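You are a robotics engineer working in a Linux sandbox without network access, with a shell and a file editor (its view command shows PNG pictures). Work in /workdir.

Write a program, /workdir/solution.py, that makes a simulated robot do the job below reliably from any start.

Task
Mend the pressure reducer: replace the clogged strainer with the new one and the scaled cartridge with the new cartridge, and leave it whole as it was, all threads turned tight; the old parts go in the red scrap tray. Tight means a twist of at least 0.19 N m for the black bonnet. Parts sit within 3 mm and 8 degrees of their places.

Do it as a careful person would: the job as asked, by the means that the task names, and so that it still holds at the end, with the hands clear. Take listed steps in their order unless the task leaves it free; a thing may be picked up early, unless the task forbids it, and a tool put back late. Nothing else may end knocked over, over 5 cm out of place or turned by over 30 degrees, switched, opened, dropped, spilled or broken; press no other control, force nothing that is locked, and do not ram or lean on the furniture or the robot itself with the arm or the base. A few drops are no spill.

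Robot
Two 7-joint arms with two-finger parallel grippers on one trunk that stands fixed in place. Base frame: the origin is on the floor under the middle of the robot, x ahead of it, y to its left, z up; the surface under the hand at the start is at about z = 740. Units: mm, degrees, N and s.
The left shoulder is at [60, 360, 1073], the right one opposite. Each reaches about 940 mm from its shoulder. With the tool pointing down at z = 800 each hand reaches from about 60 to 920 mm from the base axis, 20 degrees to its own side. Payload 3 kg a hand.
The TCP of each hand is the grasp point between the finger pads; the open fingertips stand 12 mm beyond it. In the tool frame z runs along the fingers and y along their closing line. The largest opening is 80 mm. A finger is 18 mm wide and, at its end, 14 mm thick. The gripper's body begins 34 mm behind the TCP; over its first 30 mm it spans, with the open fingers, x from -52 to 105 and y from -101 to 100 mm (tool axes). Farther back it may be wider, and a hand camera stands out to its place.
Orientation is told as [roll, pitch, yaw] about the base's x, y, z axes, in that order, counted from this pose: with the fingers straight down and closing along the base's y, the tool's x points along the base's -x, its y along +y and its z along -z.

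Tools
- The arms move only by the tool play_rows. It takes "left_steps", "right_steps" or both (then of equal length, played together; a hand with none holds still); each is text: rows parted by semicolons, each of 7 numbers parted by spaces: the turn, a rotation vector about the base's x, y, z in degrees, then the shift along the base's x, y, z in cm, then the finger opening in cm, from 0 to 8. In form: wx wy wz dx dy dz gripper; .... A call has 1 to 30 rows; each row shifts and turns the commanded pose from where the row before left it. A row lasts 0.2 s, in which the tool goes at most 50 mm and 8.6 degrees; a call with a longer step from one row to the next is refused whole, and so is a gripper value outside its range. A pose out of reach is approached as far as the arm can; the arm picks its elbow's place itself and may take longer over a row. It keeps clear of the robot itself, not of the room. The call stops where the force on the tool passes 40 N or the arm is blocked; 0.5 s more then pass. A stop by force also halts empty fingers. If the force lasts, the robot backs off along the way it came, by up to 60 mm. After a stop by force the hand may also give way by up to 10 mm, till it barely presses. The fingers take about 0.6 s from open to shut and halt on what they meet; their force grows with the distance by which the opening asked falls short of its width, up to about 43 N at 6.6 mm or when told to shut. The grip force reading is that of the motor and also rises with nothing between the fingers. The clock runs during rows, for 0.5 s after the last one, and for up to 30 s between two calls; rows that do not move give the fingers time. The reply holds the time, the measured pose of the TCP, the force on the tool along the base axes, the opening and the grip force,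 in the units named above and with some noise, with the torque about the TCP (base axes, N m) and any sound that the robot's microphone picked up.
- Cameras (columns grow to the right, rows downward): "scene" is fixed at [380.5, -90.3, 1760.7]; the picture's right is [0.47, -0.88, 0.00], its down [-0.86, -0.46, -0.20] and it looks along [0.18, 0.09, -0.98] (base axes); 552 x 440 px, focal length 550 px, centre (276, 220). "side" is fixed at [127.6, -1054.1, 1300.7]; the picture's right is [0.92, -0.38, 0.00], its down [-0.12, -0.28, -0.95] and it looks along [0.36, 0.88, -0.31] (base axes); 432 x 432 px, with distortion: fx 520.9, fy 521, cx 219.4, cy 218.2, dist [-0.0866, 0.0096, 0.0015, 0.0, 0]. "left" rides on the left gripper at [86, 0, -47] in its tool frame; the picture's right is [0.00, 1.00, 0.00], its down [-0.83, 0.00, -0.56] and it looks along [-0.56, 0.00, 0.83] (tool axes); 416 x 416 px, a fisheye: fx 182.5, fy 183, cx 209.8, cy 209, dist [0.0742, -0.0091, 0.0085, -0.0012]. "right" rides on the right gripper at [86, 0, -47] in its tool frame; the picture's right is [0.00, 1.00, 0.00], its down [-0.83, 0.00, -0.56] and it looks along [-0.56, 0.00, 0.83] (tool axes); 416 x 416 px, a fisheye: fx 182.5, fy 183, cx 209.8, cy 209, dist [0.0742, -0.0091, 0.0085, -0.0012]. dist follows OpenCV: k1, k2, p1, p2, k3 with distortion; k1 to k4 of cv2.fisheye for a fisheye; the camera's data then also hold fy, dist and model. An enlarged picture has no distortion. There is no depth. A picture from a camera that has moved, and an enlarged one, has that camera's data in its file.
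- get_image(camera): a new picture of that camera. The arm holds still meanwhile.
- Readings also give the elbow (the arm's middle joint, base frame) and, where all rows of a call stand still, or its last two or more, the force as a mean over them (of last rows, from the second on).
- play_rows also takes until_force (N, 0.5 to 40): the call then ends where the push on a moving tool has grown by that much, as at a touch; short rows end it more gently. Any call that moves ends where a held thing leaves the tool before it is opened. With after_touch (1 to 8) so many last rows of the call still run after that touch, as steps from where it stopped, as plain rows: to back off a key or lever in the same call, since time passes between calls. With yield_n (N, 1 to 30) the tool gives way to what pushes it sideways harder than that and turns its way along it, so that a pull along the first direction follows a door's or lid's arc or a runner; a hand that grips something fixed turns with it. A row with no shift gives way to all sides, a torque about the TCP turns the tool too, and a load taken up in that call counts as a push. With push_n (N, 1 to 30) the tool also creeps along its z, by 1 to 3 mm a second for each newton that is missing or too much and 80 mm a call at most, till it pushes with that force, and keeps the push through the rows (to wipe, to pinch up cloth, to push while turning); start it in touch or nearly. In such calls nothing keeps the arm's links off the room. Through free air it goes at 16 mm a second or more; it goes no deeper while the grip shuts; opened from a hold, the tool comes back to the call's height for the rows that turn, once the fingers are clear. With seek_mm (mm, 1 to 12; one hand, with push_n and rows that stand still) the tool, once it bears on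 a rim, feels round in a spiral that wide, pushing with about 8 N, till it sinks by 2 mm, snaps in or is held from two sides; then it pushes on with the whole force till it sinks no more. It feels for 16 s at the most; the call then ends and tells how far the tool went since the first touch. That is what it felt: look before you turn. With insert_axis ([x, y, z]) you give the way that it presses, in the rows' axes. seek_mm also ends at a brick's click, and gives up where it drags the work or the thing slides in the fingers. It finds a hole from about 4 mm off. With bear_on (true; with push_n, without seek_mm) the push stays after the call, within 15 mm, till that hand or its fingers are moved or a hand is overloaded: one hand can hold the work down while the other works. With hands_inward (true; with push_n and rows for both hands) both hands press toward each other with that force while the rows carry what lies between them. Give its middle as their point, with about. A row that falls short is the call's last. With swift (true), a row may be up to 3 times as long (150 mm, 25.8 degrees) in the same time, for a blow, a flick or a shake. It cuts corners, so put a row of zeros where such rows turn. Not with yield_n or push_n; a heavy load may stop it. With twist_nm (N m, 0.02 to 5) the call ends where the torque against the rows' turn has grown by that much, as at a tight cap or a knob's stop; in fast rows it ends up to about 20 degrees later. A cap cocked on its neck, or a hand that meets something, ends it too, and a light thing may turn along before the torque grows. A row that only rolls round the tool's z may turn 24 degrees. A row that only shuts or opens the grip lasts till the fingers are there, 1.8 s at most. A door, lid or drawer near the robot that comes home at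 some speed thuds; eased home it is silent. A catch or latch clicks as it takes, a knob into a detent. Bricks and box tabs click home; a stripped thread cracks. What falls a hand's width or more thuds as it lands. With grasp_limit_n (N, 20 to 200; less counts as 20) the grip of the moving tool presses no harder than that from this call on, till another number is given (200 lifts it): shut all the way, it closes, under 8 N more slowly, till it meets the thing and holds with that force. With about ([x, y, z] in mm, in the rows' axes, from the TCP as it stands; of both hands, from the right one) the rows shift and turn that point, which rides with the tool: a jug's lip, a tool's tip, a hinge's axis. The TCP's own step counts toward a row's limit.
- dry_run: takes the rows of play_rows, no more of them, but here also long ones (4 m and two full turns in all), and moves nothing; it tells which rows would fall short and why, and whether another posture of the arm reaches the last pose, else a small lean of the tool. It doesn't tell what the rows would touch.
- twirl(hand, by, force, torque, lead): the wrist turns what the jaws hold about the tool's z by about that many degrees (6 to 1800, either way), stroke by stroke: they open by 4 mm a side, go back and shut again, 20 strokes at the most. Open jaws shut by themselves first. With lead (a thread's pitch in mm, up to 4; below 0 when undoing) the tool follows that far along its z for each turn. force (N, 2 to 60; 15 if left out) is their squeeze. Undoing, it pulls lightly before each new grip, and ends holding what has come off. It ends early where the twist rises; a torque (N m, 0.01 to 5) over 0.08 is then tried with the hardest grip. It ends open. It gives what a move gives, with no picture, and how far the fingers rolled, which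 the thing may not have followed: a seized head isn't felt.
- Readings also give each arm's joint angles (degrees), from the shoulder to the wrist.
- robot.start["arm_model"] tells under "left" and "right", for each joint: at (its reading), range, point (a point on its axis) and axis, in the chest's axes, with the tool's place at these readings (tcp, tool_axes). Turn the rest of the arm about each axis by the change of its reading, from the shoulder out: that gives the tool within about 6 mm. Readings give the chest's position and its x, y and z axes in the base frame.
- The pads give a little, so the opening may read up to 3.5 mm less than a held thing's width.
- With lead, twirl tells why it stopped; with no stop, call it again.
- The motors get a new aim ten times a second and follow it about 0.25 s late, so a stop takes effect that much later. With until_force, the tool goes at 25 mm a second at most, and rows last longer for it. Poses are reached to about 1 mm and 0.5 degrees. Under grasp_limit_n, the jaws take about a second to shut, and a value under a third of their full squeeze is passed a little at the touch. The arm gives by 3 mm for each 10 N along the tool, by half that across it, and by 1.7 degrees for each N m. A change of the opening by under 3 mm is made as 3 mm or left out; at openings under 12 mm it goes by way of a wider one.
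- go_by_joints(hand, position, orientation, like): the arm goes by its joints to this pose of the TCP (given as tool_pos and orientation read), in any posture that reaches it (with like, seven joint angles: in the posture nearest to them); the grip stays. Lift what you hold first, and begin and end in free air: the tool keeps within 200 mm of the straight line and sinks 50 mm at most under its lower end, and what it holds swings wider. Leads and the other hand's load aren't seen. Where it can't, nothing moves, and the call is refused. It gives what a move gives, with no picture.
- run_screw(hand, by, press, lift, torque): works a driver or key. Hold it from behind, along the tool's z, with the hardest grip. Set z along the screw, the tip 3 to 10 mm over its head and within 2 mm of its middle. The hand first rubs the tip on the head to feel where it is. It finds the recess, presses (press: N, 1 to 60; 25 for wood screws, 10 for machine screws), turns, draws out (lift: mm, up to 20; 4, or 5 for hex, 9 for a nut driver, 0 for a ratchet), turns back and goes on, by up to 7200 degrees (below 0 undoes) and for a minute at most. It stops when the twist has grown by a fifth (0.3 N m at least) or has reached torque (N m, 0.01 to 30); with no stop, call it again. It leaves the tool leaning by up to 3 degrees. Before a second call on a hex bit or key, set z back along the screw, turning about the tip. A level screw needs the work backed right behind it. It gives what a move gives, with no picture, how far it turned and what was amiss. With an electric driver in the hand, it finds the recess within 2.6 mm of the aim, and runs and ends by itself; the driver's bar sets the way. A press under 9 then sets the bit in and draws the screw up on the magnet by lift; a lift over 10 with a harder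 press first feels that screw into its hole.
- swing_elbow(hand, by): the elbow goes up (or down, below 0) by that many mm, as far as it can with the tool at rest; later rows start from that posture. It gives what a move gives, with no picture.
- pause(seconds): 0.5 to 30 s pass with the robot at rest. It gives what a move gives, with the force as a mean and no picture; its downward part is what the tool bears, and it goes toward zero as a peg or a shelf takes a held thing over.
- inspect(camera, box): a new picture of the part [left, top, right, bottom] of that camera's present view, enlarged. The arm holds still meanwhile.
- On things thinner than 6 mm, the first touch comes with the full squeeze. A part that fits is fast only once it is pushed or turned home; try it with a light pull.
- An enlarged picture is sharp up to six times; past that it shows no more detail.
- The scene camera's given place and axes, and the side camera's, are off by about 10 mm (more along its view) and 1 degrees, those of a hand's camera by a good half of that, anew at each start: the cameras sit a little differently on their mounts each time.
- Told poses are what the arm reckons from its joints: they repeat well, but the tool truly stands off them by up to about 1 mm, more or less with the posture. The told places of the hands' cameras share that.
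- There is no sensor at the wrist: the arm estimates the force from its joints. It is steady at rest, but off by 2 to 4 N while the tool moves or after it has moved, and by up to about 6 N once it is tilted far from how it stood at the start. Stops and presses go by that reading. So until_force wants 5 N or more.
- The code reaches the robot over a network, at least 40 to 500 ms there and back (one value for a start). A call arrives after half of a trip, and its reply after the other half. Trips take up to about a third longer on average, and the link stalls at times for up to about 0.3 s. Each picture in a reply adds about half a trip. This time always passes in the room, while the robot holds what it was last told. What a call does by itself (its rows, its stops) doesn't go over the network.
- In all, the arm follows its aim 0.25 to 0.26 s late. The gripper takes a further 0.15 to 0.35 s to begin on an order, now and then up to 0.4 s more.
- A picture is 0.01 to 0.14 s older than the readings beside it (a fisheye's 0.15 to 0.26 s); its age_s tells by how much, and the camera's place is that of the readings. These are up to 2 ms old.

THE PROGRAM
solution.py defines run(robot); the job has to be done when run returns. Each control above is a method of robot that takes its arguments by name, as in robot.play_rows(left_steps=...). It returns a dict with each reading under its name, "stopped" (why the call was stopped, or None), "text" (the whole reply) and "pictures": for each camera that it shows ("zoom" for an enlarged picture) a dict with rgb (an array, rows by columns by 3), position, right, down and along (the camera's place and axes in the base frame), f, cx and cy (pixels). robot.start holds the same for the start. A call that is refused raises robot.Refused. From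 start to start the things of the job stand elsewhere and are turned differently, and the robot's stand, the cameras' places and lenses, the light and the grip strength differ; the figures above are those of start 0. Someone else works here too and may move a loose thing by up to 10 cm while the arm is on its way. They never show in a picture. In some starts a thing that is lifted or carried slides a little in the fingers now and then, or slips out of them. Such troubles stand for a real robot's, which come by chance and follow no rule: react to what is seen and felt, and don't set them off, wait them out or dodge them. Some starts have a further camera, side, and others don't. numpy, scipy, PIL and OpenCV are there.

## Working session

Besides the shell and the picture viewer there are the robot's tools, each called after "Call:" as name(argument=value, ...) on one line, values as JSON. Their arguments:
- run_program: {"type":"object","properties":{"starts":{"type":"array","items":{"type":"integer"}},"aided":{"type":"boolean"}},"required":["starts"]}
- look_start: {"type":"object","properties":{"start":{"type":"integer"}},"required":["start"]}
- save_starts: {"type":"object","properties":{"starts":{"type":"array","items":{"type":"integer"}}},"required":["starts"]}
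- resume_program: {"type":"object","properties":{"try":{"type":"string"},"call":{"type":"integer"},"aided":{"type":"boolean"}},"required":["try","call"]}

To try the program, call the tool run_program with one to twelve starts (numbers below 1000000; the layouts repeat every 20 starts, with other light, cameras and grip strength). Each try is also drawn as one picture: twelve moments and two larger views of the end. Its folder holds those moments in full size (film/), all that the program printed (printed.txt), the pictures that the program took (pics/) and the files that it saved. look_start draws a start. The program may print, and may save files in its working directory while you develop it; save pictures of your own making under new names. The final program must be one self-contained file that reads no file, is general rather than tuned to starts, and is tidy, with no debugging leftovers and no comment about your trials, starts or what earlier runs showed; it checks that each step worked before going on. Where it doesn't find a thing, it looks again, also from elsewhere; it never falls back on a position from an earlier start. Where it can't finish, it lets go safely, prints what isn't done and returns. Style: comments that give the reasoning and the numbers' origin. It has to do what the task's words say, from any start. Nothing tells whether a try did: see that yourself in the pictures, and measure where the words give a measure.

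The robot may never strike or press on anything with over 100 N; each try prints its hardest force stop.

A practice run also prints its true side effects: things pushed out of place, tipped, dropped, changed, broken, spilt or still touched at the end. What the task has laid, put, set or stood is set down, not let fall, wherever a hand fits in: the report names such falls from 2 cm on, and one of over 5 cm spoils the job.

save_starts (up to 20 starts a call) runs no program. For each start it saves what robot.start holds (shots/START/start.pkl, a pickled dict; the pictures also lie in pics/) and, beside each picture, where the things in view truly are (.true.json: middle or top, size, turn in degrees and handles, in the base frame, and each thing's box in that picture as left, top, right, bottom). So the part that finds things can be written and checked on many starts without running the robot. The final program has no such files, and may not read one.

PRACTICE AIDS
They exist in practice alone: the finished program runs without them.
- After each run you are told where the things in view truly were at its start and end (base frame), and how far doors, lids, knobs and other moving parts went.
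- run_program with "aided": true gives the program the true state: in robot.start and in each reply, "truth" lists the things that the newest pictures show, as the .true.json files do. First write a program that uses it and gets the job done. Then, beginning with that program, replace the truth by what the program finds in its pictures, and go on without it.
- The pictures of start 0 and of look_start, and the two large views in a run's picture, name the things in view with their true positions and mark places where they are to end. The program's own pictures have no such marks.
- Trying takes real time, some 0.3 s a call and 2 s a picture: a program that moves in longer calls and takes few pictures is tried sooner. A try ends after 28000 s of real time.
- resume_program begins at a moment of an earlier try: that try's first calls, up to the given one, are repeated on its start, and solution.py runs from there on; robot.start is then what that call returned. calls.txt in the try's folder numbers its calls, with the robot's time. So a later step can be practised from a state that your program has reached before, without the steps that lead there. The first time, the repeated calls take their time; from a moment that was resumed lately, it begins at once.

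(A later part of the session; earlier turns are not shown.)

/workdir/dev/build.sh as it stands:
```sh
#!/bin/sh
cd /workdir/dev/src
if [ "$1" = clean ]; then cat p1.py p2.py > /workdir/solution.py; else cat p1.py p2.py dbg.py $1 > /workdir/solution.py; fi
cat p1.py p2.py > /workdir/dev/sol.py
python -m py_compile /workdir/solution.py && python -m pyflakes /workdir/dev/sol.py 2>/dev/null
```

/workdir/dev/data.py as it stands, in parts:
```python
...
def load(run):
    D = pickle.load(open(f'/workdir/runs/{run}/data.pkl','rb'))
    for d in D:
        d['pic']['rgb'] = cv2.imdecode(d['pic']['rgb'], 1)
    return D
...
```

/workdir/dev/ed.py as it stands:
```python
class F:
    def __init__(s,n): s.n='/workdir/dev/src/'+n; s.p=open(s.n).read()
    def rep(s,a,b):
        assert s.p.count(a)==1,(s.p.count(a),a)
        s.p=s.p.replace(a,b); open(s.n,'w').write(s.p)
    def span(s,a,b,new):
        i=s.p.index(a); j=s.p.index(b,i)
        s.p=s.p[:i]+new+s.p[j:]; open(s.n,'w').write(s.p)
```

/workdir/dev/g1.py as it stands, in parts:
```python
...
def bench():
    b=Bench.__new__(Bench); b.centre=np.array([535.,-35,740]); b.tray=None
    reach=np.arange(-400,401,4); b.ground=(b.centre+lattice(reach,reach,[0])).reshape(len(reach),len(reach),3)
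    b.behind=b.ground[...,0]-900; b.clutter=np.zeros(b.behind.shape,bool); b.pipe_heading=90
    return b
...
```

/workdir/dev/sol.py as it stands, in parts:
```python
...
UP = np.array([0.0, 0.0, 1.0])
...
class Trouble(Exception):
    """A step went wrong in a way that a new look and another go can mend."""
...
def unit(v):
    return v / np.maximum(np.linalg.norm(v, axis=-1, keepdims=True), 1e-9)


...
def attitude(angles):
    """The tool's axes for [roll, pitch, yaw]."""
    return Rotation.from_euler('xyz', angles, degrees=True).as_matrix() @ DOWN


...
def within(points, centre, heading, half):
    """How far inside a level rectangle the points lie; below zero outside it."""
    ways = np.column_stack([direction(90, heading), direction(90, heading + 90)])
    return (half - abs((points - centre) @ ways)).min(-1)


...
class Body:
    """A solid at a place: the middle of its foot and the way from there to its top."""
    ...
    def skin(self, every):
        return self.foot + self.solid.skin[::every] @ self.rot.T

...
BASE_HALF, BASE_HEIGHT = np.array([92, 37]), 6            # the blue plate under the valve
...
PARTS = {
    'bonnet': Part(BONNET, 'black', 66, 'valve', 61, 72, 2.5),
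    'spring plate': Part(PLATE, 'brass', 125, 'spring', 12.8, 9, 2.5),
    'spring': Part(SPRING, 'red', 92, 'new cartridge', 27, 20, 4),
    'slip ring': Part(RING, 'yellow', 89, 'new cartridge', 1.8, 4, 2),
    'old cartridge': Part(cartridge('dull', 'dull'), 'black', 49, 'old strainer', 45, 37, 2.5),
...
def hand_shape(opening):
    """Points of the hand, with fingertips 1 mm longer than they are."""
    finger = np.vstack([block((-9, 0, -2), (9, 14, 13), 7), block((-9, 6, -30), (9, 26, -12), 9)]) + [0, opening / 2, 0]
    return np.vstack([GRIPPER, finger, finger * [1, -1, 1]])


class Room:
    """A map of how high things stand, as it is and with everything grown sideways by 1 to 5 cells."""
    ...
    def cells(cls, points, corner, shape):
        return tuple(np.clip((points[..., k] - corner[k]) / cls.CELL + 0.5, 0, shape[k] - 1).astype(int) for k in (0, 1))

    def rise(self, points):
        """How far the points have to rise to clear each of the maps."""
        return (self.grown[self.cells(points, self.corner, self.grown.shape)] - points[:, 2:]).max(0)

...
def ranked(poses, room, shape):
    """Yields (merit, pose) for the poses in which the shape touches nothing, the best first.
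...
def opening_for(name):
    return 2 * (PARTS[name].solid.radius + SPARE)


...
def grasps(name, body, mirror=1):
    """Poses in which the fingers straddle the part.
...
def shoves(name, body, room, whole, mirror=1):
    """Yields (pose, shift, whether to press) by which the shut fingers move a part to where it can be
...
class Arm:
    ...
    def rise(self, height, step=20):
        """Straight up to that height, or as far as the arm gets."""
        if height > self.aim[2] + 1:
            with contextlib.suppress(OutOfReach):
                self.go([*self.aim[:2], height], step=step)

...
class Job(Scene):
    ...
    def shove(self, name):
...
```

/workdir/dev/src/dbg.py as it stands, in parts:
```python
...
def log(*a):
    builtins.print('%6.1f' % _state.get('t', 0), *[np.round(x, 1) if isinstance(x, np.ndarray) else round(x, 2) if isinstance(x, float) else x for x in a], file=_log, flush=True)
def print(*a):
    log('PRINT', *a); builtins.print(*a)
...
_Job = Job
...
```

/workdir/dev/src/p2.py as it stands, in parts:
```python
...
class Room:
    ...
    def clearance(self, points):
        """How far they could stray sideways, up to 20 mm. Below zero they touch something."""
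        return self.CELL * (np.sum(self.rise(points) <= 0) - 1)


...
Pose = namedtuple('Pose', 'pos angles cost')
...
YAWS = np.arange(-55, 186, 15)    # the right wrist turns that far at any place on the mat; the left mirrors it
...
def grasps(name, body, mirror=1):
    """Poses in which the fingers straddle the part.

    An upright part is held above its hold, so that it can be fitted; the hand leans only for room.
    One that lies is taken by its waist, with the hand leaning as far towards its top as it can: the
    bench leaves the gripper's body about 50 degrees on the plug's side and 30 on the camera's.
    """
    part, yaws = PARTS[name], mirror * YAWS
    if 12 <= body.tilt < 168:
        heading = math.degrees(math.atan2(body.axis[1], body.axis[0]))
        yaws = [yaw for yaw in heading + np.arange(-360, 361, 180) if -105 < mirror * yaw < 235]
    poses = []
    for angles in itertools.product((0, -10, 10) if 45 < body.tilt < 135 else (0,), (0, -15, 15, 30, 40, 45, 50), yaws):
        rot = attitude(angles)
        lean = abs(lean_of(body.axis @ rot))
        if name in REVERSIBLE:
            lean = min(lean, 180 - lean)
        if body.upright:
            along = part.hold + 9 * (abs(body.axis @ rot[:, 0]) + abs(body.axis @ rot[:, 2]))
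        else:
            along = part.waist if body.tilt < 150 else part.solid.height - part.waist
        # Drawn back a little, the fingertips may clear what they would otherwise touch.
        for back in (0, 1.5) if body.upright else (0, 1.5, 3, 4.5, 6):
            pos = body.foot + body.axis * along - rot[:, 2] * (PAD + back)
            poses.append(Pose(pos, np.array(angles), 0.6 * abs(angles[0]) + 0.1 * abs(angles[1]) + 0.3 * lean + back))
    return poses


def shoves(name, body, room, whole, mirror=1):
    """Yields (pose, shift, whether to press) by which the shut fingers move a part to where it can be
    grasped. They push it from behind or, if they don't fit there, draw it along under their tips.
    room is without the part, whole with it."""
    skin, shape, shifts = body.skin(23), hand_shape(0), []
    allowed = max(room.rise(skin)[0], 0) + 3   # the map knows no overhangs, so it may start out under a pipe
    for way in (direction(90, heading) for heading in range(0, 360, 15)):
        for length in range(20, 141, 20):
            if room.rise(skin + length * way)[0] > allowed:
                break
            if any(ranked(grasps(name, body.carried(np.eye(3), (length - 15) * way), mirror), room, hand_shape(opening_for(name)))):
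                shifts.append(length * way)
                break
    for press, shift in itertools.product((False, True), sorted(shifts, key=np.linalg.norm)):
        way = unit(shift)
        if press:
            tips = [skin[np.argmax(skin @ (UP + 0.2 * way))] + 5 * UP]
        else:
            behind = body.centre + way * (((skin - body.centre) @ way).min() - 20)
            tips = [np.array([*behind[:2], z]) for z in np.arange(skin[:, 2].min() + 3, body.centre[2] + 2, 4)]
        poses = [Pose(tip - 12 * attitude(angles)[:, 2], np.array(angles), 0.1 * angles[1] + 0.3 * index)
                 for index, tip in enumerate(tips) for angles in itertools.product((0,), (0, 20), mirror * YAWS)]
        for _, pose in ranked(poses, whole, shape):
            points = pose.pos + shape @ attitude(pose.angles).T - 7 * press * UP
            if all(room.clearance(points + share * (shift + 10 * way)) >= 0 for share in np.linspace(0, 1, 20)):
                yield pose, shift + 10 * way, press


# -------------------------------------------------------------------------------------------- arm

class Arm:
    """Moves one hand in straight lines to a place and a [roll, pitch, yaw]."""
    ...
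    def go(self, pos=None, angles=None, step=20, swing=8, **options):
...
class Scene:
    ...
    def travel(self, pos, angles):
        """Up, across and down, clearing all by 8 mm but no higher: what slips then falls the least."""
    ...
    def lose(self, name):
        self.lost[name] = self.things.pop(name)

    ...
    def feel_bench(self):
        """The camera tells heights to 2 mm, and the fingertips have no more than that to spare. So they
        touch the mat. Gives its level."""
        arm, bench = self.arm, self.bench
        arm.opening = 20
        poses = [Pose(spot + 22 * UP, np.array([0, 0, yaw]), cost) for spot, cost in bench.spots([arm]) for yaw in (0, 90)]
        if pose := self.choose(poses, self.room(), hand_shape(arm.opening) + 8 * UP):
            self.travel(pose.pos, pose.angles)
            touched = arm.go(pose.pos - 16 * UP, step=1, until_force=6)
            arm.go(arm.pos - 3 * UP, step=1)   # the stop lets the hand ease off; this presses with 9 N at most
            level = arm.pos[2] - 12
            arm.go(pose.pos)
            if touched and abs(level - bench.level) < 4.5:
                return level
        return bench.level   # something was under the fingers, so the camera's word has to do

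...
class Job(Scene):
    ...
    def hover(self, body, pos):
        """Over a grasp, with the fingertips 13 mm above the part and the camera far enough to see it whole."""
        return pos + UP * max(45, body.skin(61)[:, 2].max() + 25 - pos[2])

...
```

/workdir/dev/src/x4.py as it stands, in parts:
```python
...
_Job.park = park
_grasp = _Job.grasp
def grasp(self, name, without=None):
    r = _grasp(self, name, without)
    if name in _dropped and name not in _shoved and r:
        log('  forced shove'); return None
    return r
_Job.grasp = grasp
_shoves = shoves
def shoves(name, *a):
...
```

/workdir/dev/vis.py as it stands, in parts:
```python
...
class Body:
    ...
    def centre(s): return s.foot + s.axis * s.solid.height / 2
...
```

```bash
cd /workdir/runs; for s in 18 9 4 3; do echo == $s; grep -v " fit #\|chose\|short by\|release\|lower" 026_start$s/log.txt | sed -n '/SLIP! bonnet/,$p' | grep -v "idn.* sc 0.[0-3]\|confirm\|RECOVER\|END\|FIND\|found\|recheck" | cut -c1-150 | head -$([ $s = 3 ] && echo 48 || echo 24); done
```

```text
== 18
 217.3 SLIP! bonnet [531.6 -59.  870. ]
 217.3 PRINT Trouble: injected
 237.5     idn #43 bonnet sc 0.59 foot [577.1 -71.3 766.5] tilt 95.5 hd -36 shift [ 39.1 -22.6 -36.1] err [ 0.3  0.1 -0.4] 97
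 243.9     idn #44 spring plate sc 0.63 foot [485.1  14.9 865.2] tilt 0.3 shift [-0.1 -0.1 -0.2] err [ 0.1 -0.1  0.2] 0
 243.9 PICK BONNET r [485.1  15.3 976.3] [ 0.  -0.2  0.1] 20.0
 243.9   forced shove
 243.9   forced shove
 243.9   forced shove
 243.9   shove bonnet r [485.1  15.3 976.3] [ 0.  -0.2  0.1] 20.0
 243.9   shove by [ 684.3 -118.6  753.8] [0 0 5] [-29.    7.8   0. ] press False
 261.0 PRINT Trouble: the bonnet had to be pushed into the open
 287.3     idn #52 bonnet sc 0.59 foot [568.9 -66.1 766.3] tilt 95.6 hd -39 shift [ 5.6  1.2 -3.2] err [ 0.3 -0.1 -0.7] 97
 287.3 PICK BONNET r [602.7 -98.8 867.4] [0.2 0.2 0. ] 20.0
 302.8   park bonnet r [ 625.8 -112.4  761. ] [  0.1  40.2 -39.2] 35.2
 302.8   spot [ 96. -64.   0.] [  0.  -52.9  80. ] cpu 0.49
 318.3 PICK SPRING PLATE r [582.3 -45.9 867.1] [  0.1 -53.9  80. ] 60.9
 337.4      >> [519.9, -39.9, 844.1] [0.3, 35.3, 4.9] 36.5 [0.5, -0.9, 0.0] ['heard: thud']
 338.8 SLIP! spring plate [519.9 -39.9 844.1]
 338.8 PRINT Trouble: injected
 344.3     idn #62 spring plate sc 0.41 foot [667.3 -52.2 740.4] tilt 5.1 shift [-5.   1.2  0. ] err [122.2  25.2  -0.6] 51
 379.3     idn #70 spring plate sc 0.63 foot [545.5 -69.1 744. ] tilt 51.1 hd -81 shift [ 1.6 -0.5 -1.6] err [ 0.8 -0.5 -1.1] 51
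 384.2     idn #71 spring plate sc 0.64 foot [545.2 -69.3 744.8] tilt 50.8 hd -81 shift [-0.2 -0.2  0.8] err [ 0.6 -0.7 -0.3] 51
 390.4     idn #72 spring sc 0.66 foot [485.4  15.1 831.2] tilt 0.7 shift [ 0.3 -0.1 -1.2] err [ 0.5 -0.1 -0.8] 0
 390.4 PICK SPRING PLATE r [485.2  15.6 953. ] [-0.2  0.   0. ] 20.0
== 9
 216.4 SLIP! bonnet [530.7  -8.7 868.3]
 216.4 PRINT Trouble: injected
 246.5     idn #45 bonnet sc 0.52 foot [612.7  17.7 767.9] tilt 96.9 hd -96 shift [  0.8 -16.4 -14.2] err [-1.4 -0.7 -0.2] 97
 253.0     idn #46 spring plate sc 0.64 foot [484.2  65.1 865.6] tilt 0.3 shift [-0.4 -0.   0.3] err [-0.9  0.1  0.6] 0
 253.0 PICK BONNET r [484.8  65.4 976.3] [ 0.   0.1 -0.2] 19.9
 253.0   shove bonnet r [484.8  65.4 976.3] [ 0.   0.1 -0.2] 19.9
 253.0   shove by [627.   39.5 774.5] [ 0  0 20] [-23.3 -86.9   0. ] press False
 274.7 PRINT Trouble: the bonnet had to be pushed into the open
 280.0     idn #50 bonnet sc 0.41 foot [590.8 -68.  767. ] tilt 95.8 hd -108 shift [-9.4 10.6 -2.2] err [-1.8  0.7 -0.2] 97
 291.9     idn #51 bonnet sc 0.58 foot [594.1 -69.2 769. ] tilt 98.0 hd -110 shift [ 1.8 -0.5  0.1] err [ 0.   0.2 -0.1] 97
 291.9 PICK BONNET r [ 575.3 -116.9  866.7] [ 0.1 -0.1  0.1] 19.9
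 307.4   park bonnet r [ 569.  -137.9  762.1] [ -0.1 -15.   70.3] 35.6
 307.4   spot [ -32. -144.    0.] [  0.   75.8 155. ] cpu 0.38
 324.6 PICK SPRING PLATE r [458.6 -81.7 868.5] [ -1.   75.8 154.1] 61.6
 345.1      >> [518.2, 10.2, 846.4] [-0.2, 34.9, 4.5] 37.0 [-0.6, -0.1, 2.5] ['heard: thud']
 346.3 SLIP! spring plate [518.2  10.2 846.3]
 346.3 PRINT Trouble: injected
 355.2     idn #63 spring plate sc 0.47 foot [636.6 -23.2 745.3] tilt 50.8 hd -49 shift [ 1.6 -2.6  0. ] err [0.2 0.4 0.2] 51
 360.2     idn #64 spring plate sc 0.54 foot [635.9 -23.3 745. ] tilt 50.7 hd -49 shift [-0.7 -0.2 -0.2] err [-0.5  0.3 -0. ] 51
 366.4     idn #65 spring sc 0.61 foot [484.8  65.4 871.7] tilt 179.3 hd 138 shift [ 0.   0.5 -0.6] err [-0.4  0.6 -0.3] 0
 366.4 PICK SPRING PLATE r [484.6  65.5 952.5] [ 0.1 -0.2 -0.1] 19.9
 366.4   shove spring plate r [484.6  65.5 952.5] [ 0.1 -0.2 -0.1] 19.9
 366.4 PRINT Stopped: there is no room for the hand at the spring plate. Not done: take off the spring plate, take off the spring, take off the slip r
== 4
 203.8 SLIP! bonnet [581.  -58.5 867.6]
 203.8 PRINT Trouble: injected
 209.2     idn #38 bonnet sc 0.57 foot [629.2 -54.1 761.6] tilt 93.8 hd -32 shift [ 26.2  -4.4 -32.8] err [ 4.4 -0.  -3.8] 97
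 225.4     idn #39 bonnet sc 0.6 foot [624.5 -54.9 768.6] tilt 97.1 hd -31 shift [-4.6 -0.   4.1] err [-0.1 -0.   0.3] 97
 232.2     idn #40 spring plate sc 0.68 foot [534.6  15.8 865.1] tilt 0.1 shift [0.3 0.4 0.1] err [-0.4  0.9  0.1] 0
 232.2 PICK BONNET r [533.7  15.3 975.8] [ 0.  -0.1 -0.1] 20.0
 232.2   forced shove
 232.2   forced shove
 232.2   forced shove
 232.2   shove bonnet r [533.7  15.3 975.8] [ 0.  -0.1 -0.1] 20.0
 232.2   shove by [734.8 -98.9 771. ] [  0   0 -10] [-29.    7.8   0. ] press False
 248.5 PRINT Trouble: the bonnet had to be pushed into the open
 253.8     idn #42 bonnet sc 0.55 foot [616.6 -48.9 765.3] tilt 94.7 hd -34 shift [-9.1  3.7 -1.1] err [ 0.8  0.7 -0.9] 97
 259.8     idn #43 bonnet sc 0.56 foot [615.8 -49.5 765.8] tilt 95.8 hd -33 shift [-0.5  0.  -0.5] err [ 0.2  0.7 -1.4] 97
 259.8 PICK BONNET r [658.7 -77.7 866.9] [-0.1  0.   0. ] 20.0
 274.6   park bonnet r [675.9 -88.4 762.9] [  0.    0.2 -32.6] 35.4
 274.6   spot [-48. 144.   0.] [  0.  -49.8   5. ] cpu 6.8
 347.8     idn #63 bonnet sc 0.64 foot [530.1 164.  768.6] tilt 97.4 hd 14 shift [ 21.   -3.5 -28.9] err [-1.7  0.9  0.1] 97
 356.7     idn #64 bonnet sc 0.61 foot [530.6 163.6 768.8] tilt 97.5 hd 14 shift [ 0.4 -0.2  0.1] err [-1.3  0.7  0.2] 97
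 356.7 PICK BONNET r [579.3 176.3 867. ] [-0.1  0.   0. ] 61.2
 370.6   park bonnet r [600.4 181.4 763. ] [-0.1  0.  14. ] 35.4
 370.6   spot [-48. 144.   0.] [  0.  -49.8   5. ] cpu 6.13
 408.6     idn #79 bonnet sc 0.59 foot [528.1 175.4 768.4] tilt 97.2 hd 6 shift [22.1 -2.3 -2.8] err [-0.6 -0.  -0. ] 97
 408.6 PICK BONNET r [556.5 184.  867. ] [-0.1 -0.2  0.2] 61.6
== 3
 197.0 SLIP! bonnet [ 581.5 -107.4  867.8]
 197.0 PRINT Trouble: injected
 202.7     idn #39 bonnet sc 0.41 foot [625.6 -69.7 781. ] tilt 104.3 hd -44 shift [ 14.3 -25.9 -22.9] err [-6.1  2.7  6.4] 97
 202.7     idn #42 bonnet sc 0.44 foot [625.5 -70.1 781.1] tilt 107.7 hd -41 shift [19.5 -3.7 -7.4] err [-4.9  4.9  3.6] 97
 218.1     idn #43 bonnet sc 0.62 foot [630.9 -70.5 767.9] tilt 96.9 hd -45 shift [ 4.7 -4.2 -3.8] err [-0.2  0.7 -0.2] 97
 224.4     idn #44 spring plate sc 0.63 foot [534.9 -34.3 865.4] tilt 0.6 shift [0.1 0.1 0.1] err [-0.3  0.7  0.4] 0
 224.4 PICK BONNET r [534.7 -34.7 976.6] [-0.1 -0.1 -0.1] 20.0
 224.4   forced shove
 224.4   forced shove
 224.4   forced shove
 224.4   shove bonnet r [534.7 -34.7 976.6] [-0.1 -0.1 -0.1] 20.0
 224.4   shove by [ 593.8 -106.3  774.5] [  0   0 110] [30.  0.  0.] press False
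 241.7 PRINT Trouble: the bonnet had to be pushed into the open
 247.0     idn #46 bonnet sc 0.53 foot [652.1 -59.2 768.2] tilt 96.9 hd -61 shift [10.   2.8  0.2] err [-0.1  1.6  0. ] 97
 247.0     idn #47 bonnet sc 0.54 foot [652.1 -59.2 768.2] tilt 97.0 hd -61 shift [14.2  3.1 -2.1] err [-0.1  1.7 -0. ] 97
 271.8     idn #51 bonnet sc 0.62 foot [652.4 -60.2 768.9] tilt 97.0 hd -61 shift [-0.1 -1.3  0.7] err [-0.2  0.4  0.7] 97
 271.8 PICK BONNET r [ 676.7 -103.1  867.2] [0.2 0.2 0. ] 20.0
 279.9 PRINT Trouble: the new cartridge may have been moved
 285.7     idn #56 new cartridge sc 0.57 foot [ 706.  -140.6  751.4] tilt 78.1 hd 26 shift [ 1.2 -1.5 -0.7] err [-1.1  1.1  0.5] 78
 294.8     idn #57 new cartridge sc 0.52 foot [ 706.1 -141.1  752.1] tilt 78.2 hd 26 shift [ 0.2 -0.5  0.7] err [-1.   0.7  1.2] 78
 294.8 PICK BONNET r [ 731.3 -128.1  867. ] [-0.1 -0.3 -0.1] 79.5
 309.0   park bonnet r [ 683.6 -121.5  767.8] [ 10.2 -15.1 -61.4] 35.6
 309.0   spot [112.  80.   0.] [  0.  -43.1  95. ] cpu 8.46
 362.3     idn #71 bonnet sc 0.55 foot [647.1  67.3 768. ] tilt 96.5 hd 96 shift [ 6.2 14.8  0.5] err [-0.8 -0.2  0.3] 97
 362.3 PICK BONNET r [597.2  71.6 928.6] [  0.  -29.8  39. ] 61.6
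 379.1   park bonnet r [641.3 140.  762.9] [-0.1 14.9 94.5] 35.4
 379.1   spot [ -64. -144.    0.] [  0.  -54.1  95. ] cpu 5.52
 404.3      >> [469.2, -147.7, 817.5] [-0.2, -54.5, 95.0] 35.4 [1.5, 0.9, 1.0] ['stopped in row 6 (right hand): the force on the tool changed by as mu
 408.2     idn #79 bonnet sc 0.52 foot [ 472.  -182.7  740.2] tilt 1.1 shift [  3.  -26.6  -5.5] err [ 0.2 -0.7  0.1] 0
 408.2     idn #81 bonnet sc 0.53 foot [ 472.1 -183.   740. ] tilt 1.7 shift [  5.4 -15.1  -0.3] err [ 0.1 -0.5 -0. ] 0
 408.2     idn #83 bonnet sc 0.53 foot [ 472.1 -182.8  740. ] tilt 1.4 shift [ -2.6 -11.1  -0.6] err [ 0.  -0.5 -0. ] 0
 408.2     idn #84 bonnet sc 0.53 foot [ 472.  -182.8  740. ] tilt 1.4 shift [-10.7  12.8  18. ] err [-0.  -0.6  0. ] 0
 430.8     idn #86 bonnet sc 0.57 foot [ 472.  -180.8  739.7] tilt 0.2 shift [ 0.   0.7 -0.2] err [ 0.1  0.2 -0.3] 0
 430.8 PICK SPRING PLATE r [ 471.9 -181.3  890.8] [0.2 0.2 0. ] 61.5
 452.3 SLIP! spring plate [569.  -89.7 817.8]
 452.3 PRINT Trouble: injected
 464.6     idn #93 spring plate sc 0.58 foot [725.4 -83.  763.2] tilt 179.0 hd 8 shift [-5.1 -0.6  0.9] err [-2.4  0.   1.2] 180
 470.1     idn #94 spring plate sc 0.59 foot [726.5 -82.8 764.7] tilt 179.1 hd 30 shift [1.1 0.2 1.5] err [-1.3  0.3  2.7] 180
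 476.5     idn #95 spring sc 0.57 foot [534.7 -34.6 831.7] tilt 1.4 shift [ 0.5 -0.2 -0.6] err [ 0.2  0.4 -0.3] 0
 476.5 PICK SPRING PLATE r [534.3 -34.6 952.4] [ 0.1 -0.2  0. ] 20.0
 476.5   forced shove
 476.5   shove spring plate r [534.3 -34.6 952.4] [ 0.1 -0.2  0. ] 20.0
 476.5   shove by [721.1 -82.2 781.6] [  0   0 -10] [-29.    7.8   0. ] press True
 502.8 PRINT Trouble: the spring plate had to be pushed into the open
 508.1     idn #97 spring plate sc 0.53 foot [709.2 -77.  756.9] tilt 123.2 hd -19 shift [-8.8  2.7 -2.8] err [-0.1 -0.  -0.1] 116
 508.1     idn #98 spring plate sc 0.62 foot [707.3 -78.  756.3] tilt 114.9 hd -9 shift [-9.5  2.7 -0.7] err [-0.8  0.3  0.7] 116
 516.9     idn #99 spring plate sc 0.54 foot [707.2 -78.3 756.5] tilt 116.9 hd -9 shift [-0.3 -0.2 -0.2] err [-1.1  0.2  0.5] 116
 516.9 PICK SPRING PLATE r [717.7 -79.6 868.1] [-0.2  0.1  0.2] 20.0
```

```bash
cd /workdir/runs; for s in 4 3; do echo == $s; tail -22 026_start$s/log.txt | grep -v END | cut -c1-150 | tail -9; done; cd ../dev; cat > g4.py <<'E'
import sys,pickle
from sol import *
import sol
for run,name in (('026_start9','spring plate'),('026_start4','spring plate'),('026_start3','spring'),('026_start18','spring plate')):
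    b=pickle.load(open(f'/workdir/runs/{run}/bench.pkl','rb')); d=pickle.load(open(f'/workdir/runs/{run}/data.pkl','rb'))[-1]
    c=b['centre']; H=(b['heights']-c[2]).astype(np.float32)
    corner=c+[-400,-400,0]
    body=Body(PARTS[name].solid,*d['things'][name])
    whole=Room(corner,H.copy())
    im=cv2.applyColorMap(np.clip(H*2.5,0,255).astype(np.uint8),cv2.COLORMAP_JET)[::-1,::-1]
    cv2.imwrite(f'/tmp/h_{run}.png',cv2.resize(im[30:170,30:170],None,fx=3,fy=3,interpolation=0))
    sk=body.skin(5); cells=Room.cells(sk,corner,H.shape); H2=H.copy()
    H2[cells]=np.where(H2[cells]<=sk[:,2].max()-c[2]+.1,6*(within(sk,c,90,BASE_HALF)>-2),H2[cells])
    room=Room(corner,H2)
    print(run,body.centre.round(),body.tilt,'rise',room.rise(body.skin(23))[0],'grasps',len(list(ranked(grasps(name,body),room,hand_shape(opening_for(name))))),len(grasps(name,body)),'shoves',len(list(itertools.islice(shoves(name,body,room,whole),100))))
cv2.imwrite('/tmp/a.png',np.hstack([cv2.imread(f'/tmp/h_026_start{s}.png') for s in (9,4,3,18)]))
E
python g4.py
```

```text
== 4
 617.8   confirm r [600.6 -39.1 929.8] [ 0.2 -0.1 -0.2] 20.0
 623.9     idn #130 spring plate sc 0.61 foot [770.1 -48.5 746.6] tilt 55.7 hd -179 shift [-0.1  0.1  1.2] err [-0.   1.4  0.8] 56
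 623.9   found True cpu 10.72
 623.9   recheck spring r [760.9 -48.7 870.2] [ 0.   0.1 -0.2] 20.0
 623.9   confirm r [760.9 -48.7 870.2] [ 0.   0.1 -0.2] 20.0
 630.9     idn #131 spring sc 0.62 foot [533.6  15.6 833.1] tilt 0.3 shift [-0.6  0.2  1.1] err [-1.3  0.6  1.1] 0
 630.9 PICK SPRING PLATE r [534.   14.6 952. ] [ 0.  -0.2  0.3] 20.0
 630.9   shove spring plate r [534.   14.6 952. ] [ 0.  -0.2  0.3] 20.0
 630.9 PRINT Stopped: there is no room for the hand at the spring plate. Not done: take off the spring plate, take off the spring, take off the slip r
== 3
1105.5   found True cpu 45.65
1105.5   recheck old cartridge r [491.1 -92.  867. ] [-0.1  0.2  0. ] 20.0
1105.5   confirm r [491.1 -92.  867. ] [-0.1  0.2  0. ] 20.0
1123.3     idn #185 old cartridge sc 0.62 foot [534.1 -32.4 789.6] tilt 0.8 shift [-0.8  1.7  0.3] err [-0.1  1.3  1.1] 0
1123.3 PICK SPRING r [534.5 -34.4 918.7] [0.2 0.  0. ] 20.0
1123.3     chose [484.5 -92.6 762. ] [  0.   50.  185.3] cost 31.11 clear 12
1123.3   forced shove
1123.3   shove spring r [534.5 -34.4 918.7] [0.2 0.  0. ] 20.0
1123.3 PRINT Stopped: there is no room for the hand at the spring. Not done: take off the spring, take off the slip ring, scrap the old cartridge, scr
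026_start9 [642. -30. 752.] 50.683346112500644 rise 0.2621398872638565 grasps 0 210 shoves 0
026_start4 [761. -49. 753.] 55.67109297929114 rise -0.6139254174072448 grasps 0 210 shoves 0
026_start3 [490. -92. 757.] 76.5051668769161 rise -0.4567273882983045 grasps 0 210 shoves 0
026_start18 [547. -78. 752.] 50.84912621924452 rise 0.3684056494904553 grasps 0 210 shoves 0
```

View /tmp/a.png

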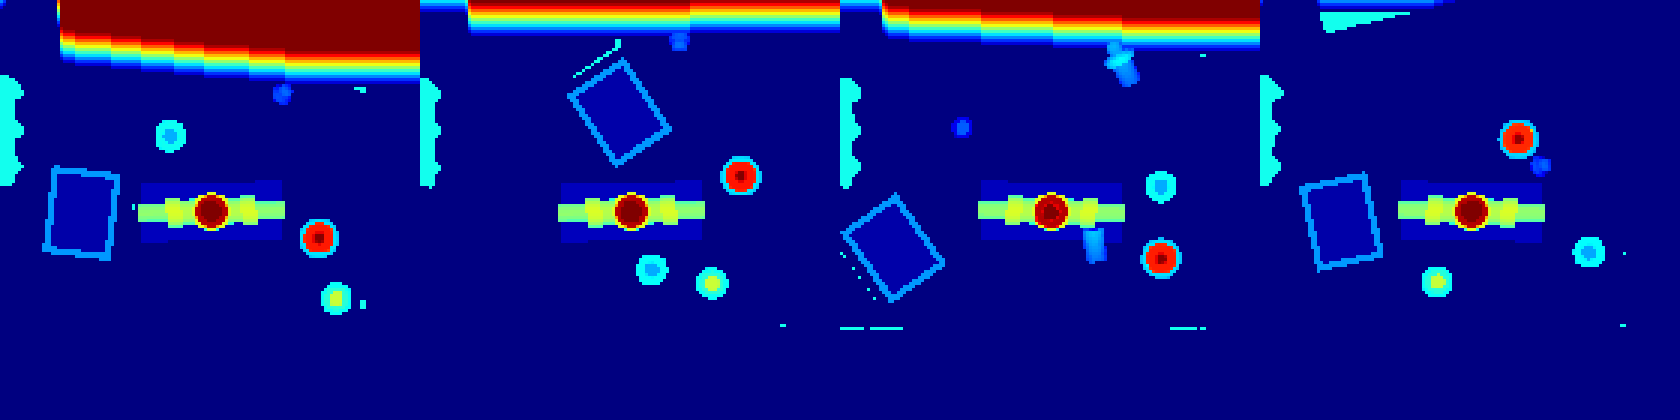

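```bash
cd /workdir/dev; python - <<'E'
from ed import F
f=F('p2.py')
f.span("    for press, shift in itertools.product((False, True), sorted(shifts","\n\n# -------------------------------------------------------------------------------------------- arm",'''    for press, shift in itertools.product((False, True), sorted(shifts, key=np.linalg.norm)):
        way = unit(shift)
        if press:
            tips = [skin[np.argmax(skin @ (UP + forward * way))] - UP for forward in (0.1, 0.5)]
        else:
            behind = body.centre + way * (((skin - body.centre) @ way).min() - 20)
            tips = [np.array([*behind[:2], z]) for z in np.arange(skin[:, 2].min() + 3, body.centre[2] + 2, 5)]
        poses = [Pose(tip - 12 * attitude(angles)[:, 2], np.array(angles), 0.1 * abs(angles[1]) + index)
                 for index, tip in enumerate(tips) for angles in itertools.product((0,), (0, -20, 20), mirror * YAWS)]
        for _, pose in ranked(poses, room if press else whole, shape):
            points = pose.pos + shape @ attitude(pose.angles).T
            if all(room.clearance(points + share * (shift + 10 * way)) >= 0 for share in np.linspace(0, 1, 20)):
                yield pose, shift + 10 * way, press
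''')
f.rep("""                self.travel(pose.pos, pose.angles)
                self.lose(name)
                if press and arm.go(pose.pos - 9 * UP, step=1, until_force=5):
                    arm.go(arm.pos - 2 * UP, step=1)
""","""                self.travel(self.hover(body, pose.pos) if press else pose.pos, pose.angles)
                self.lose(name)
                if press and arm.go(pose.pos - 2 * UP, step=1.5, until_force=5):
                    arm.go(arm.pos - 2 * UP, step=1)   # some 6 N
""")
f.rep("(0, -15, 15, 30, 40, 45, 50), yaws)","(0, -15, -28, 15, 30, 40, 45, 50), yaws)")
E
./build.sh x4.py; python g4.py; timeout 500 python g3.py | tail -7
```

```text
026_start9 [642. -30. 752.] 50.683346112500644 rise 0.2621398872638565 grasps 0 240 shoves 4
026_start4 [761. -49. 753.] 55.67109297929114 rise -0.6139254174072448 grasps 0 240 shoves 37
026_start3 [490. -92. 757.] 76.5051668769161 rise -0.4567273882983045 grasps 0 240 shoves 25
026_start18 [547. -78. 752.] 50.84912621924452 rise 0.3684056494904553 grasps 0 240 shoves 12
slip ring 0 no square 0.11 push,any [0.   0.83] 18s
bonnet 97 no square 0.06 push,any [1. 1.] 13s
new strainer 80 no square 0.12 push,any [0.92 1.  ] 13s
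spring 90 no square 0.17 push,any [0.75 0.92] 15s
spring plate 117 no square 0.18 push,any [0.58 0.92] 15s
spring plate 51 no square 0.36 push,any [0.33 0.67] 19s
new cartridge 122 no square 0.12 push,any [0.92 1.  ] 14s
```

```bash
cd /workdir/dev; python - <<'E'
from ed import F
f=F('x4.py')
f.span("_grasp = _Job.grasp","_shoves = shoves",'''_plan = _Job.plan_pick
def plan_pick(self, name):
    if name in _dropped and name not in _shoved and name != 'bonnet' and self.grasp(name):
        log('  forced shove'); self.shove(name); raise Trouble('forced')
    return _plan(self, name)
_Job.plan_pick = plan_pick
''')
E
./build.sh x4.py
```

```text
(no output)
```

Call:
run_program(starts=[18,9,3,4], aided=true)

```text
start 18: the program ran to its end; ended at 470 s after 541 calls; force stops 0; side effects: none; picture: runs/027_start18/film.png
truly, at the start (base frame, mm): new strainer middle [431.0, -142.0, 759.0], turned 62.0 degrees; new cartridge middle [391.0, 61.0, 769.0], turned 160.0 degrees; black bonnet middle [485.0, 15.0, 857.0], turned -90.0 degrees; scrap top [471.0, 188.0, 744.0], turned -78.0 degrees; long cut tube middle [542.0, 310.0, 754.0], turned 0.0 degrees; long cut tube middle [590.0, 310.0, 754.0], turned 0.0 degrees; red scrap tray middle [471.0, 188.0, 754.0], turned -78.0 degrees; long cut tube middle [638.0, 310.0, 754.0], turned 0.0 degrees; red-handled ball valve middle [454.0, 399.0, 765.0], turned -84.0 degrees; bright copper tee middle [397.0, 336.0, 749.0], turned 175.0 degrees
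truly, at the end (base frame, mm): new strainer middle [431.0, -142.0, 759.0], turned 62.0 degrees; new cartridge middle [391.0, 61.0, 769.0], turned 160.0 degrees; yellow slip ring middle [485.0, 15.0, 833.0], turned -90.0 degrees; red valve spring middle [485.0, 15.0, 852.0], turned -90.0 degrees; brass spring plate middle [485.0, 15.0, 876.0], turned -90.0 degrees; black bonnet middle [581.0, -49.0, 791.0], turned -80.0 degrees; clogged strainer middle [485.0, 15.0, 803.0], turned -90.0 degrees; scaled cartridge middle [485.0, 15.0, 818.0], turned -90.0 degrees; scrap top [471.0, 188.0, 744.0], turned -78.0 degrees; red scrap tray middle [471.0, 188.0, 754.0], turned -78.0 degrees; pressure reducer leaflet middle [864.0, 27.0, 873.0], turned -76.0 degrees; long cut tube middle [542.0, 310.0, 754.0], turned 0.0 degrees; long cut tube middle [590.0, 310.0, 754.0], turned 0.0 degrees; long cut tube middle [638.0, 310.0, 754.0], turned 0.0 degrees; red-handled ball valve middle [454.0, 399.0, 765.0], turned -84.0 degrees; bright end cap middle [394.0, 500.0, 747.0], turned 90.0 degrees
Trouble: injected
Trouble: the bonnet had to be pushed into the open
Trouble: the arm fell short
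Stopped: there is no room for the hand at the spring plate. Not done: take off the spring plate, take off the spring, take off the slip ring, scrap the old cartridge, scrap the old strainer, fit the new strainer, fit the new cartridge, fit the slip ring, fit the spring, fit the spring plate, fit the bonnet, tighten the bonnet

start 9: the program ran to its end; ended at 412 s after 238 calls; force stops 0; side effects: none; picture: runs/027_start9/film.png
truly, at the start (base frame, mm): new strainer middle [586.0, 120.0, 759.0], turned -27.0 degrees; new cartridge middle [369.0, -102.0, 769.0], turned 83.0 degrees; black bonnet middle [485.0, 65.0, 857.0], turned -90.0 degrees; scrap top [482.0, 239.0, 744.0], turned -97.0 degrees; long cut tube middle [542.0, 360.0, 754.0], turned 0.0 degrees; long cut tube middle [590.0, 360.0, 754.0], turned 0.0 degrees; long cut tube middle [638.0, 360.0, 754.0], turned 0.0 degrees; red-handled ball valve middle [454.0, 449.0, 765.0], turned -84.0 degrees; red scrap tray middle [482.0, 239.0, 754.0], turned -97.0 degrees; bright copper tee middle [397.0, 386.0, 749.0], turned 175.0 degrees; pressure reducer leaflet middle [759.0, 46.0, 873.0], turned -95.0 degrees
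truly, at the end (base frame, mm): new strainer middle [586.0, 120.0, 759.0], turned -27.0 degrees; new cartridge middle [369.0, -102.0, 769.0], turned 83.0 degrees; yellow slip ring middle [485.0, 65.0, 833.0], turned -90.0 degrees; red valve spring middle [485.0, 65.0, 852.0], turned -90.0 degrees; brass spring plate middle [547.0, 65.0, 752.0], turned -68.0 degrees; black bonnet middle [594.0, -21.0, 791.0], turned -71.0 degrees; clogged strainer middle [485.0, 65.0, 803.0], turned -90.0 degrees; scaled cartridge middle [485.0, 65.0, 818.0], turned -90.0 degrees; scrap top [482.0, 239.0, 744.0], turned -97.0 degrees; red scrap tray middle [482.0, 239.0, 754.0], turned -97.0 degrees; pressure reducer leaflet middle [759.0, 46.0, 873.0], turned -95.0 degrees; red-handled ball valve middle [454.0, 449.0, 765.0], turned -84.0 degrees; bright end cap middle [402.0, 495.0, 747.0], turned 90.0 degrees; bright end cap middle [394.0, 550.0, 747.0], turned 90.0 degrees; bright copper tee middle [397.0, 386.0, 749.0], turned 175.0 degrees; bright copper elbow middle [467.0, 556.0, 749.0], turned 155.0 degrees
Trouble: injected
Trouble: the bonnet had to be pushed into the open
Trouble: injected
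Stopped: there is no room for the hand at the spring plate. Not done: take off the spring plate, take off the spring, take off the slip ring, scrap the old cartridge, scrap the old strainer, fit the new strainer, fit the new cartridge, fit the slip ring, fit the spring, fit the spring plate, fit the bonnet, tighten the bonnet

start 3: the program ran to its end; ended at 629 s after 349 calls; force stops 0; side effects: none; picture: runs/027_start3/film.png
truly, at the start (base frame, mm): new strainer middle [568.0, -181.0, 759.0], turned 88.0 degrees; new cartridge middle [695.0, -132.0, 769.0], turned 8.0 degrees; black bonnet middle [535.0, -35.0, 857.0], turned -90.0 degrees; scrap top [487.0, 174.0, 744.0], turned -54.0 degrees; long cut tube middle [592.0, 260.0, 754.0], turned 0.0 degrees; red scrap tray middle [487.0, 174.0, 754.0], turned -54.0 degrees; red-handled ball valve middle [504.0, 349.0, 765.0], turned -84.0 degrees; bright copper tee middle [447.0, 286.0, 749.0], turned 175.0 degrees; long cut tube middle [640.0, 260.0, 754.0], turned 0.0 degrees; long cut tube middle [688.0, 260.0, 754.0], turned 0.0 degrees; bright end cap middle [452.0, 395.0, 747.0], turned 90.0 degrees; bright copper elbow middle [517.0, 456.0, 749.0], turned 155.0 degrees; bright end cap middle [444.0, 450.0, 747.0], turned 90.0 degrees; bright end cap middle [450.0, 505.0, 747.0], turned 90.0 degrees
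truly, at the end (base frame, mm): new strainer middle [568.0, -181.0, 759.0], turned 88.0 degrees; new cartridge middle [731.0, -112.0, 757.0], turned 156.0 degrees; yellow slip ring middle [535.0, -35.0, 833.0], turned -90.0 degrees; red valve spring middle [535.0, -35.0, 852.0], turned -90.0 degrees; brass spring plate middle [630.0, -101.0, 751.0], turned -23.0 degrees; black bonnet middle [688.0, -102.0, 791.0], turned 156.0 degrees; clogged strainer middle [535.0, -35.0, 803.0], turned -90.0 degrees; scaled cartridge middle [535.0, -35.0, 818.0], turned -90.0 degrees; scrap top [487.0, 174.0, 744.0], turned -54.0 degrees; red scrap tray middle [487.0, 174.0, 754.0], turned -54.0 degrees; pressure reducer leaflet middle [854.0, -30.0, 873.0], turned -92.0 degrees; blue-handled ball valve middle [484.0, 562.0, 765.0], turned -98.0 degrees; bright end cap middle [444.0, 450.0, 747.0], turned 90.0 degrees; bright end cap middle [450.0, 505.0, 747.0], turned 90.0 degrees; bright end cap middle [452.0, 395.0, 747.0], turned 90.0 degrees; long cut tube middle [592.0, 260.0, 754.0], turned 0.0 degrees
Trouble: injected
Trouble: the new cartridge may have been moved
Trouble: the bonnet had to be pushed into the open
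Trouble: injected
Trouble: the spring plate had to be pushed into the open
Trouble: the spring plate had to be pushed into the open
Trouble: the new cartridge may have been moved
Trouble: stopped in row 7 (right hand): the held thing left the tool
Stopped: there is no room for the hand at the spring plate. Not done: take off the spring plate, take off the spring, take off the slip ring, scrap the old cartridge, scrap the old strainer, fit the new strainer, fit the new cartridge, fit the slip ring, fit the spring, fit the spring plate, fit the bonnet, tighten the bonnet

start 4: the program ran to its end; ended at 833 s after 451 calls; force stops 0; side effects: none; picture: runs/027_start4/film.png
truly, at the start (base frame, mm): new strainer middle [457.0, -12.0, 759.0], turned -73.0 degrees; new cartridge middle [439.0, -93.0, 769.0], turned 178.0 degrees; black bonnet middle [535.0, 15.0, 857.0], turned -90.0 degrees; scrap top [667.0, 31.0, 744.0], turned 124.0 degrees; long cut tube middle [592.0, 310.0, 754.0], turned 0.0 degrees; long cut tube middle [640.0, 310.0, 754.0], turned 0.0 degrees; blue soldering case middle [745.0, -470.0, 759.0], turned -90.0 degrees; long cut tube middle [688.0, 310.0, 754.0], turned 0.0 degrees; bright copper tee middle [447.0, 336.0, 749.0], turned 175.0 degrees; red-handled ball valve middle [504.0, 399.0, 765.0], turned -84.0 degrees; red scrap tray middle [667.0, 31.0, 754.0], turned 124.0 degrees
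truly, at the end (base frame, mm): new strainer middle [449.0, -8.0, 759.0], turned -86.0 degrees; new cartridge middle [439.0, -93.0, 769.0], turned 178.0 degrees; yellow slip ring middle [464.0, -66.0, 744.0], turned -84.0 degrees; red valve spring middle [443.0, -42.0, 760.0], turned -62.0 degrees; brass spring plate middle [443.0, 207.0, 751.0], turned 80.0 degrees; black bonnet middle [678.0, -128.0, 791.0], turned 10.0 degrees; clogged strainer middle [535.0, 15.0, 803.0], turned -90.0 degrees; scaled cartridge middle [535.0, 15.0, 818.0], turned -90.0 degrees; scrap top [685.0, 44.0, 744.0], turned 135.0 degrees; red scrap tray middle [685.0, 44.0, 754.0], turned 135.0 degrees; pressure reducer leaflet middle [866.0, 19.0, 873.0], turned -90.0 degrees; bright end cap middle [444.0, 500.0, 747.0], turned 90.0 degrees; bright end cap middle [452.0, 445.0, 747.0], turned 90.0 degrees; red-handled ball valve middle [504.0, 399.0, 765.0], turned -84.0 degrees; bright end cap middle [450.0, 555.0, 747.0], turned 90.0 degrees; long cut tube middle [592.0, 310.0, 754.0], turned 0.0 degrees
Trouble: injected
Trouble: the bonnet had to be pushed into the open
Trouble: the bonnet had to be pushed into the open
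Trouble: the bonnet had to be pushed into the open
Trouble: injected
Trouble: forced
Trouble: the fingers met something
Trouble: injected
Trouble: injected
Done.
```

```bash
cd /workdir/runs; echo == 18; grep -n "fell short" -B7 -A12 027_start18/log.txt | cut -c1-190 | grep -v "dry" | head -30; grep -c dry 027_start18/log.txt; grep dry 027_start18/log.txt | tail -2 | cut -c1-330; for s in 9 3; do echo == $s; grep -v END 027_start$s/log.txt | cut -c1-150 | tail -7; done; echo; grep "shove by\|PLAN\|SLIP" 027_start[34]/log.txt | cut -c1-120;  cd ../dev; sed -i "s/^for run,name in .*/for run,name in (('027_start9','spring plate'),('027_start3','spring plate'),('027_start4','spring')):/; s/026_start{s}/027_start{s}/; s/(9,4,3,18)/(9,3,4)/" g4.py; python g4.py
```

```text
== 18
123- 413.7     chose [484.9  14.8 890.1] [  0   0 -10] cost 1.97 clear 20
124: 419.0 PRINT Trouble: the arm fell short
125- 419.0 RECOVER NONE r [534.8 -18.8 921.2] [  0.2 -28.9  37.1] 36.7
126- 423.9 PICK SPRING PLATE r [533.8 -19.5 929. ] [  0.1 -28.9  37.3] 56.8
308
 423.9      dry right hand would fall short: row 1, 2, 3, 4 (row 1: joint 6, 7 at its end (1 is at the shoulder); short by 34.0 mm and 25.0 degrees; another posture of the arm reaches the last pose)
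 423.9      dry right hand would fall short: row 1, 2, 3, 4 (row 1: joint 6, 7 at its end (1 is at the shoulder); short by 35.0 mm and 27.0 degrees; another posture of the arm reaches the last pose)
== 9
 392.2   found True cpu 8.12
 392.2   recheck spring r [508.8  32.1 903.1] [  0.  -30.1  40.9] 19.9
 392.2   confirm r [508.8  32.1 903.1] [  0.  -30.1  40.9] 19.9
 397.3     idn #78 spring sc 0.6 foot [485.3  65.1 871.5] tilt 179.5 hd 172 shift [ 0.7  0.  -0.8] err [ 0.1  0.1 -0.5] 0
 397.3 PICK SPRING PLATE r [484.1  65.  952.1] [ 0.1  0.1 -0.1] 19.9
 397.3   shove spring plate r [484.1  65.  952.1] [ 0.1  0.1 -0.1] 19.9
 397.3 PRINT Stopped: there is no room for the hand at the spring plate. Not done: take off the spring plate, take off the spring, take off the slip r
== 3
 609.5   found True cpu 32.23
 609.5   recheck spring r [ 629.3 -100.3  867. ] [0.1 0.  0.2] 20.0
 609.5   confirm r [ 629.3 -100.3  867. ] [0.1 0.  0.2] 20.0
 615.0     idn #125 spring sc 0.58 foot [533.7 -34.5 830.4] tilt 3.2 shift [ 0.2  0.4 -1.2] err [-0.2  0.6 -1.6] 0
 615.0 PICK SPRING PLATE r [534.3 -34.8 951. ] [0.1 0.  0.2] 20.0
 615.0   shove spring plate r [534.3 -34.8 951. ] [0.1 0.  0.2] 20.0
 615.0 PRINT Stopped: there is no room for the hand at the spring plate. Not done: take off the spring plate, take off the spring, take off the slip r

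027_start3/log.txt: 197.3 SLIP! bonnet [ 581.5 -108.6  868.7]
027_start3/log.txt: 225.4   PLAN new cartridge
027_start3/log.txt: 253.1   shove by [ 717.5 -196.7  774.5] [  0   0 -10] [-21.2  21.2   0. ] press False
027_start3/log.txt: 355.9 SLIP! spring plate [569.  -89.4 818.6]
027_start3/log.txt: 376.7   shove by [594.9 -31.2 775.6] [  0   0 -40] [50.  0.  0.] press True
027_start3/log.txt: 425.7   shove by [608.3 -24.8 773.1] [  0   0 -40] [77.9 45.   0. ] press True
027_start4/log.txt: 203.5 SLIP! bonnet [581.3 -58.5 867.9]
027_start4/log.txt: 233.6   shove by [715.7 -42.8 803.1] [  0   0 -25] [-48.3  12.9   0. ] press True
027_start4/log.txt: 267.4   shove by [711.6 -46.6 800.8] [  0   0 -25] [-48.3  12.9   0. ] press True
027_start4/log.txt: 308.6   shove by [750.3 -31.  771.2] [  0 -20  20] [-23.3 -86.9   0. ] press False
027_start4/log.txt: 540.2 SLIP! spring plate [569.2 -43.2 826.6]
027_start4/log.txt: 561.8   shove by [665.1 -65.9 774.3] [  0   0 185] [-29.    7.8   0. ] press True
027_start4/log.txt: 612.3   PLAN bonnet
027_start4/log.txt: 731.1 SLIP! spring [501.  -31.5 839.4]
027_start4/log.txt: 761.7 PICK SLIP RING r [534.9  15.4 918.5] [-0.1  0.   0. ] 20.0
027_start4/log.txt: 783.0 SLIP! slip ring [493.7 -64.6 801.6]
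027_start4/log.txt: 783.0 RECOVER SLIP RING r [493.7 -64.6 801.6] [-0.1  0.2  5. ] 0.0
027_start4/log.txt: 788.3 FIND SLIP RING r [493.5 -64.7 830.8] [-0.1  0.2  5. ] 20.0
027_start9 [546.  64. 752.] 50.48682133588382 rise 0.5588399280818521 grasps 0 240 shoves 0
027_start3 [ 629. -101.  750.] 117.30758633417818 rise 30.827354205396432 grasps 0 240 shoves 0
027_start4 [442. -42. 762.] 0.1414680590186526 rise 4.380070116266438 grasps 21 272 shoves 100
```

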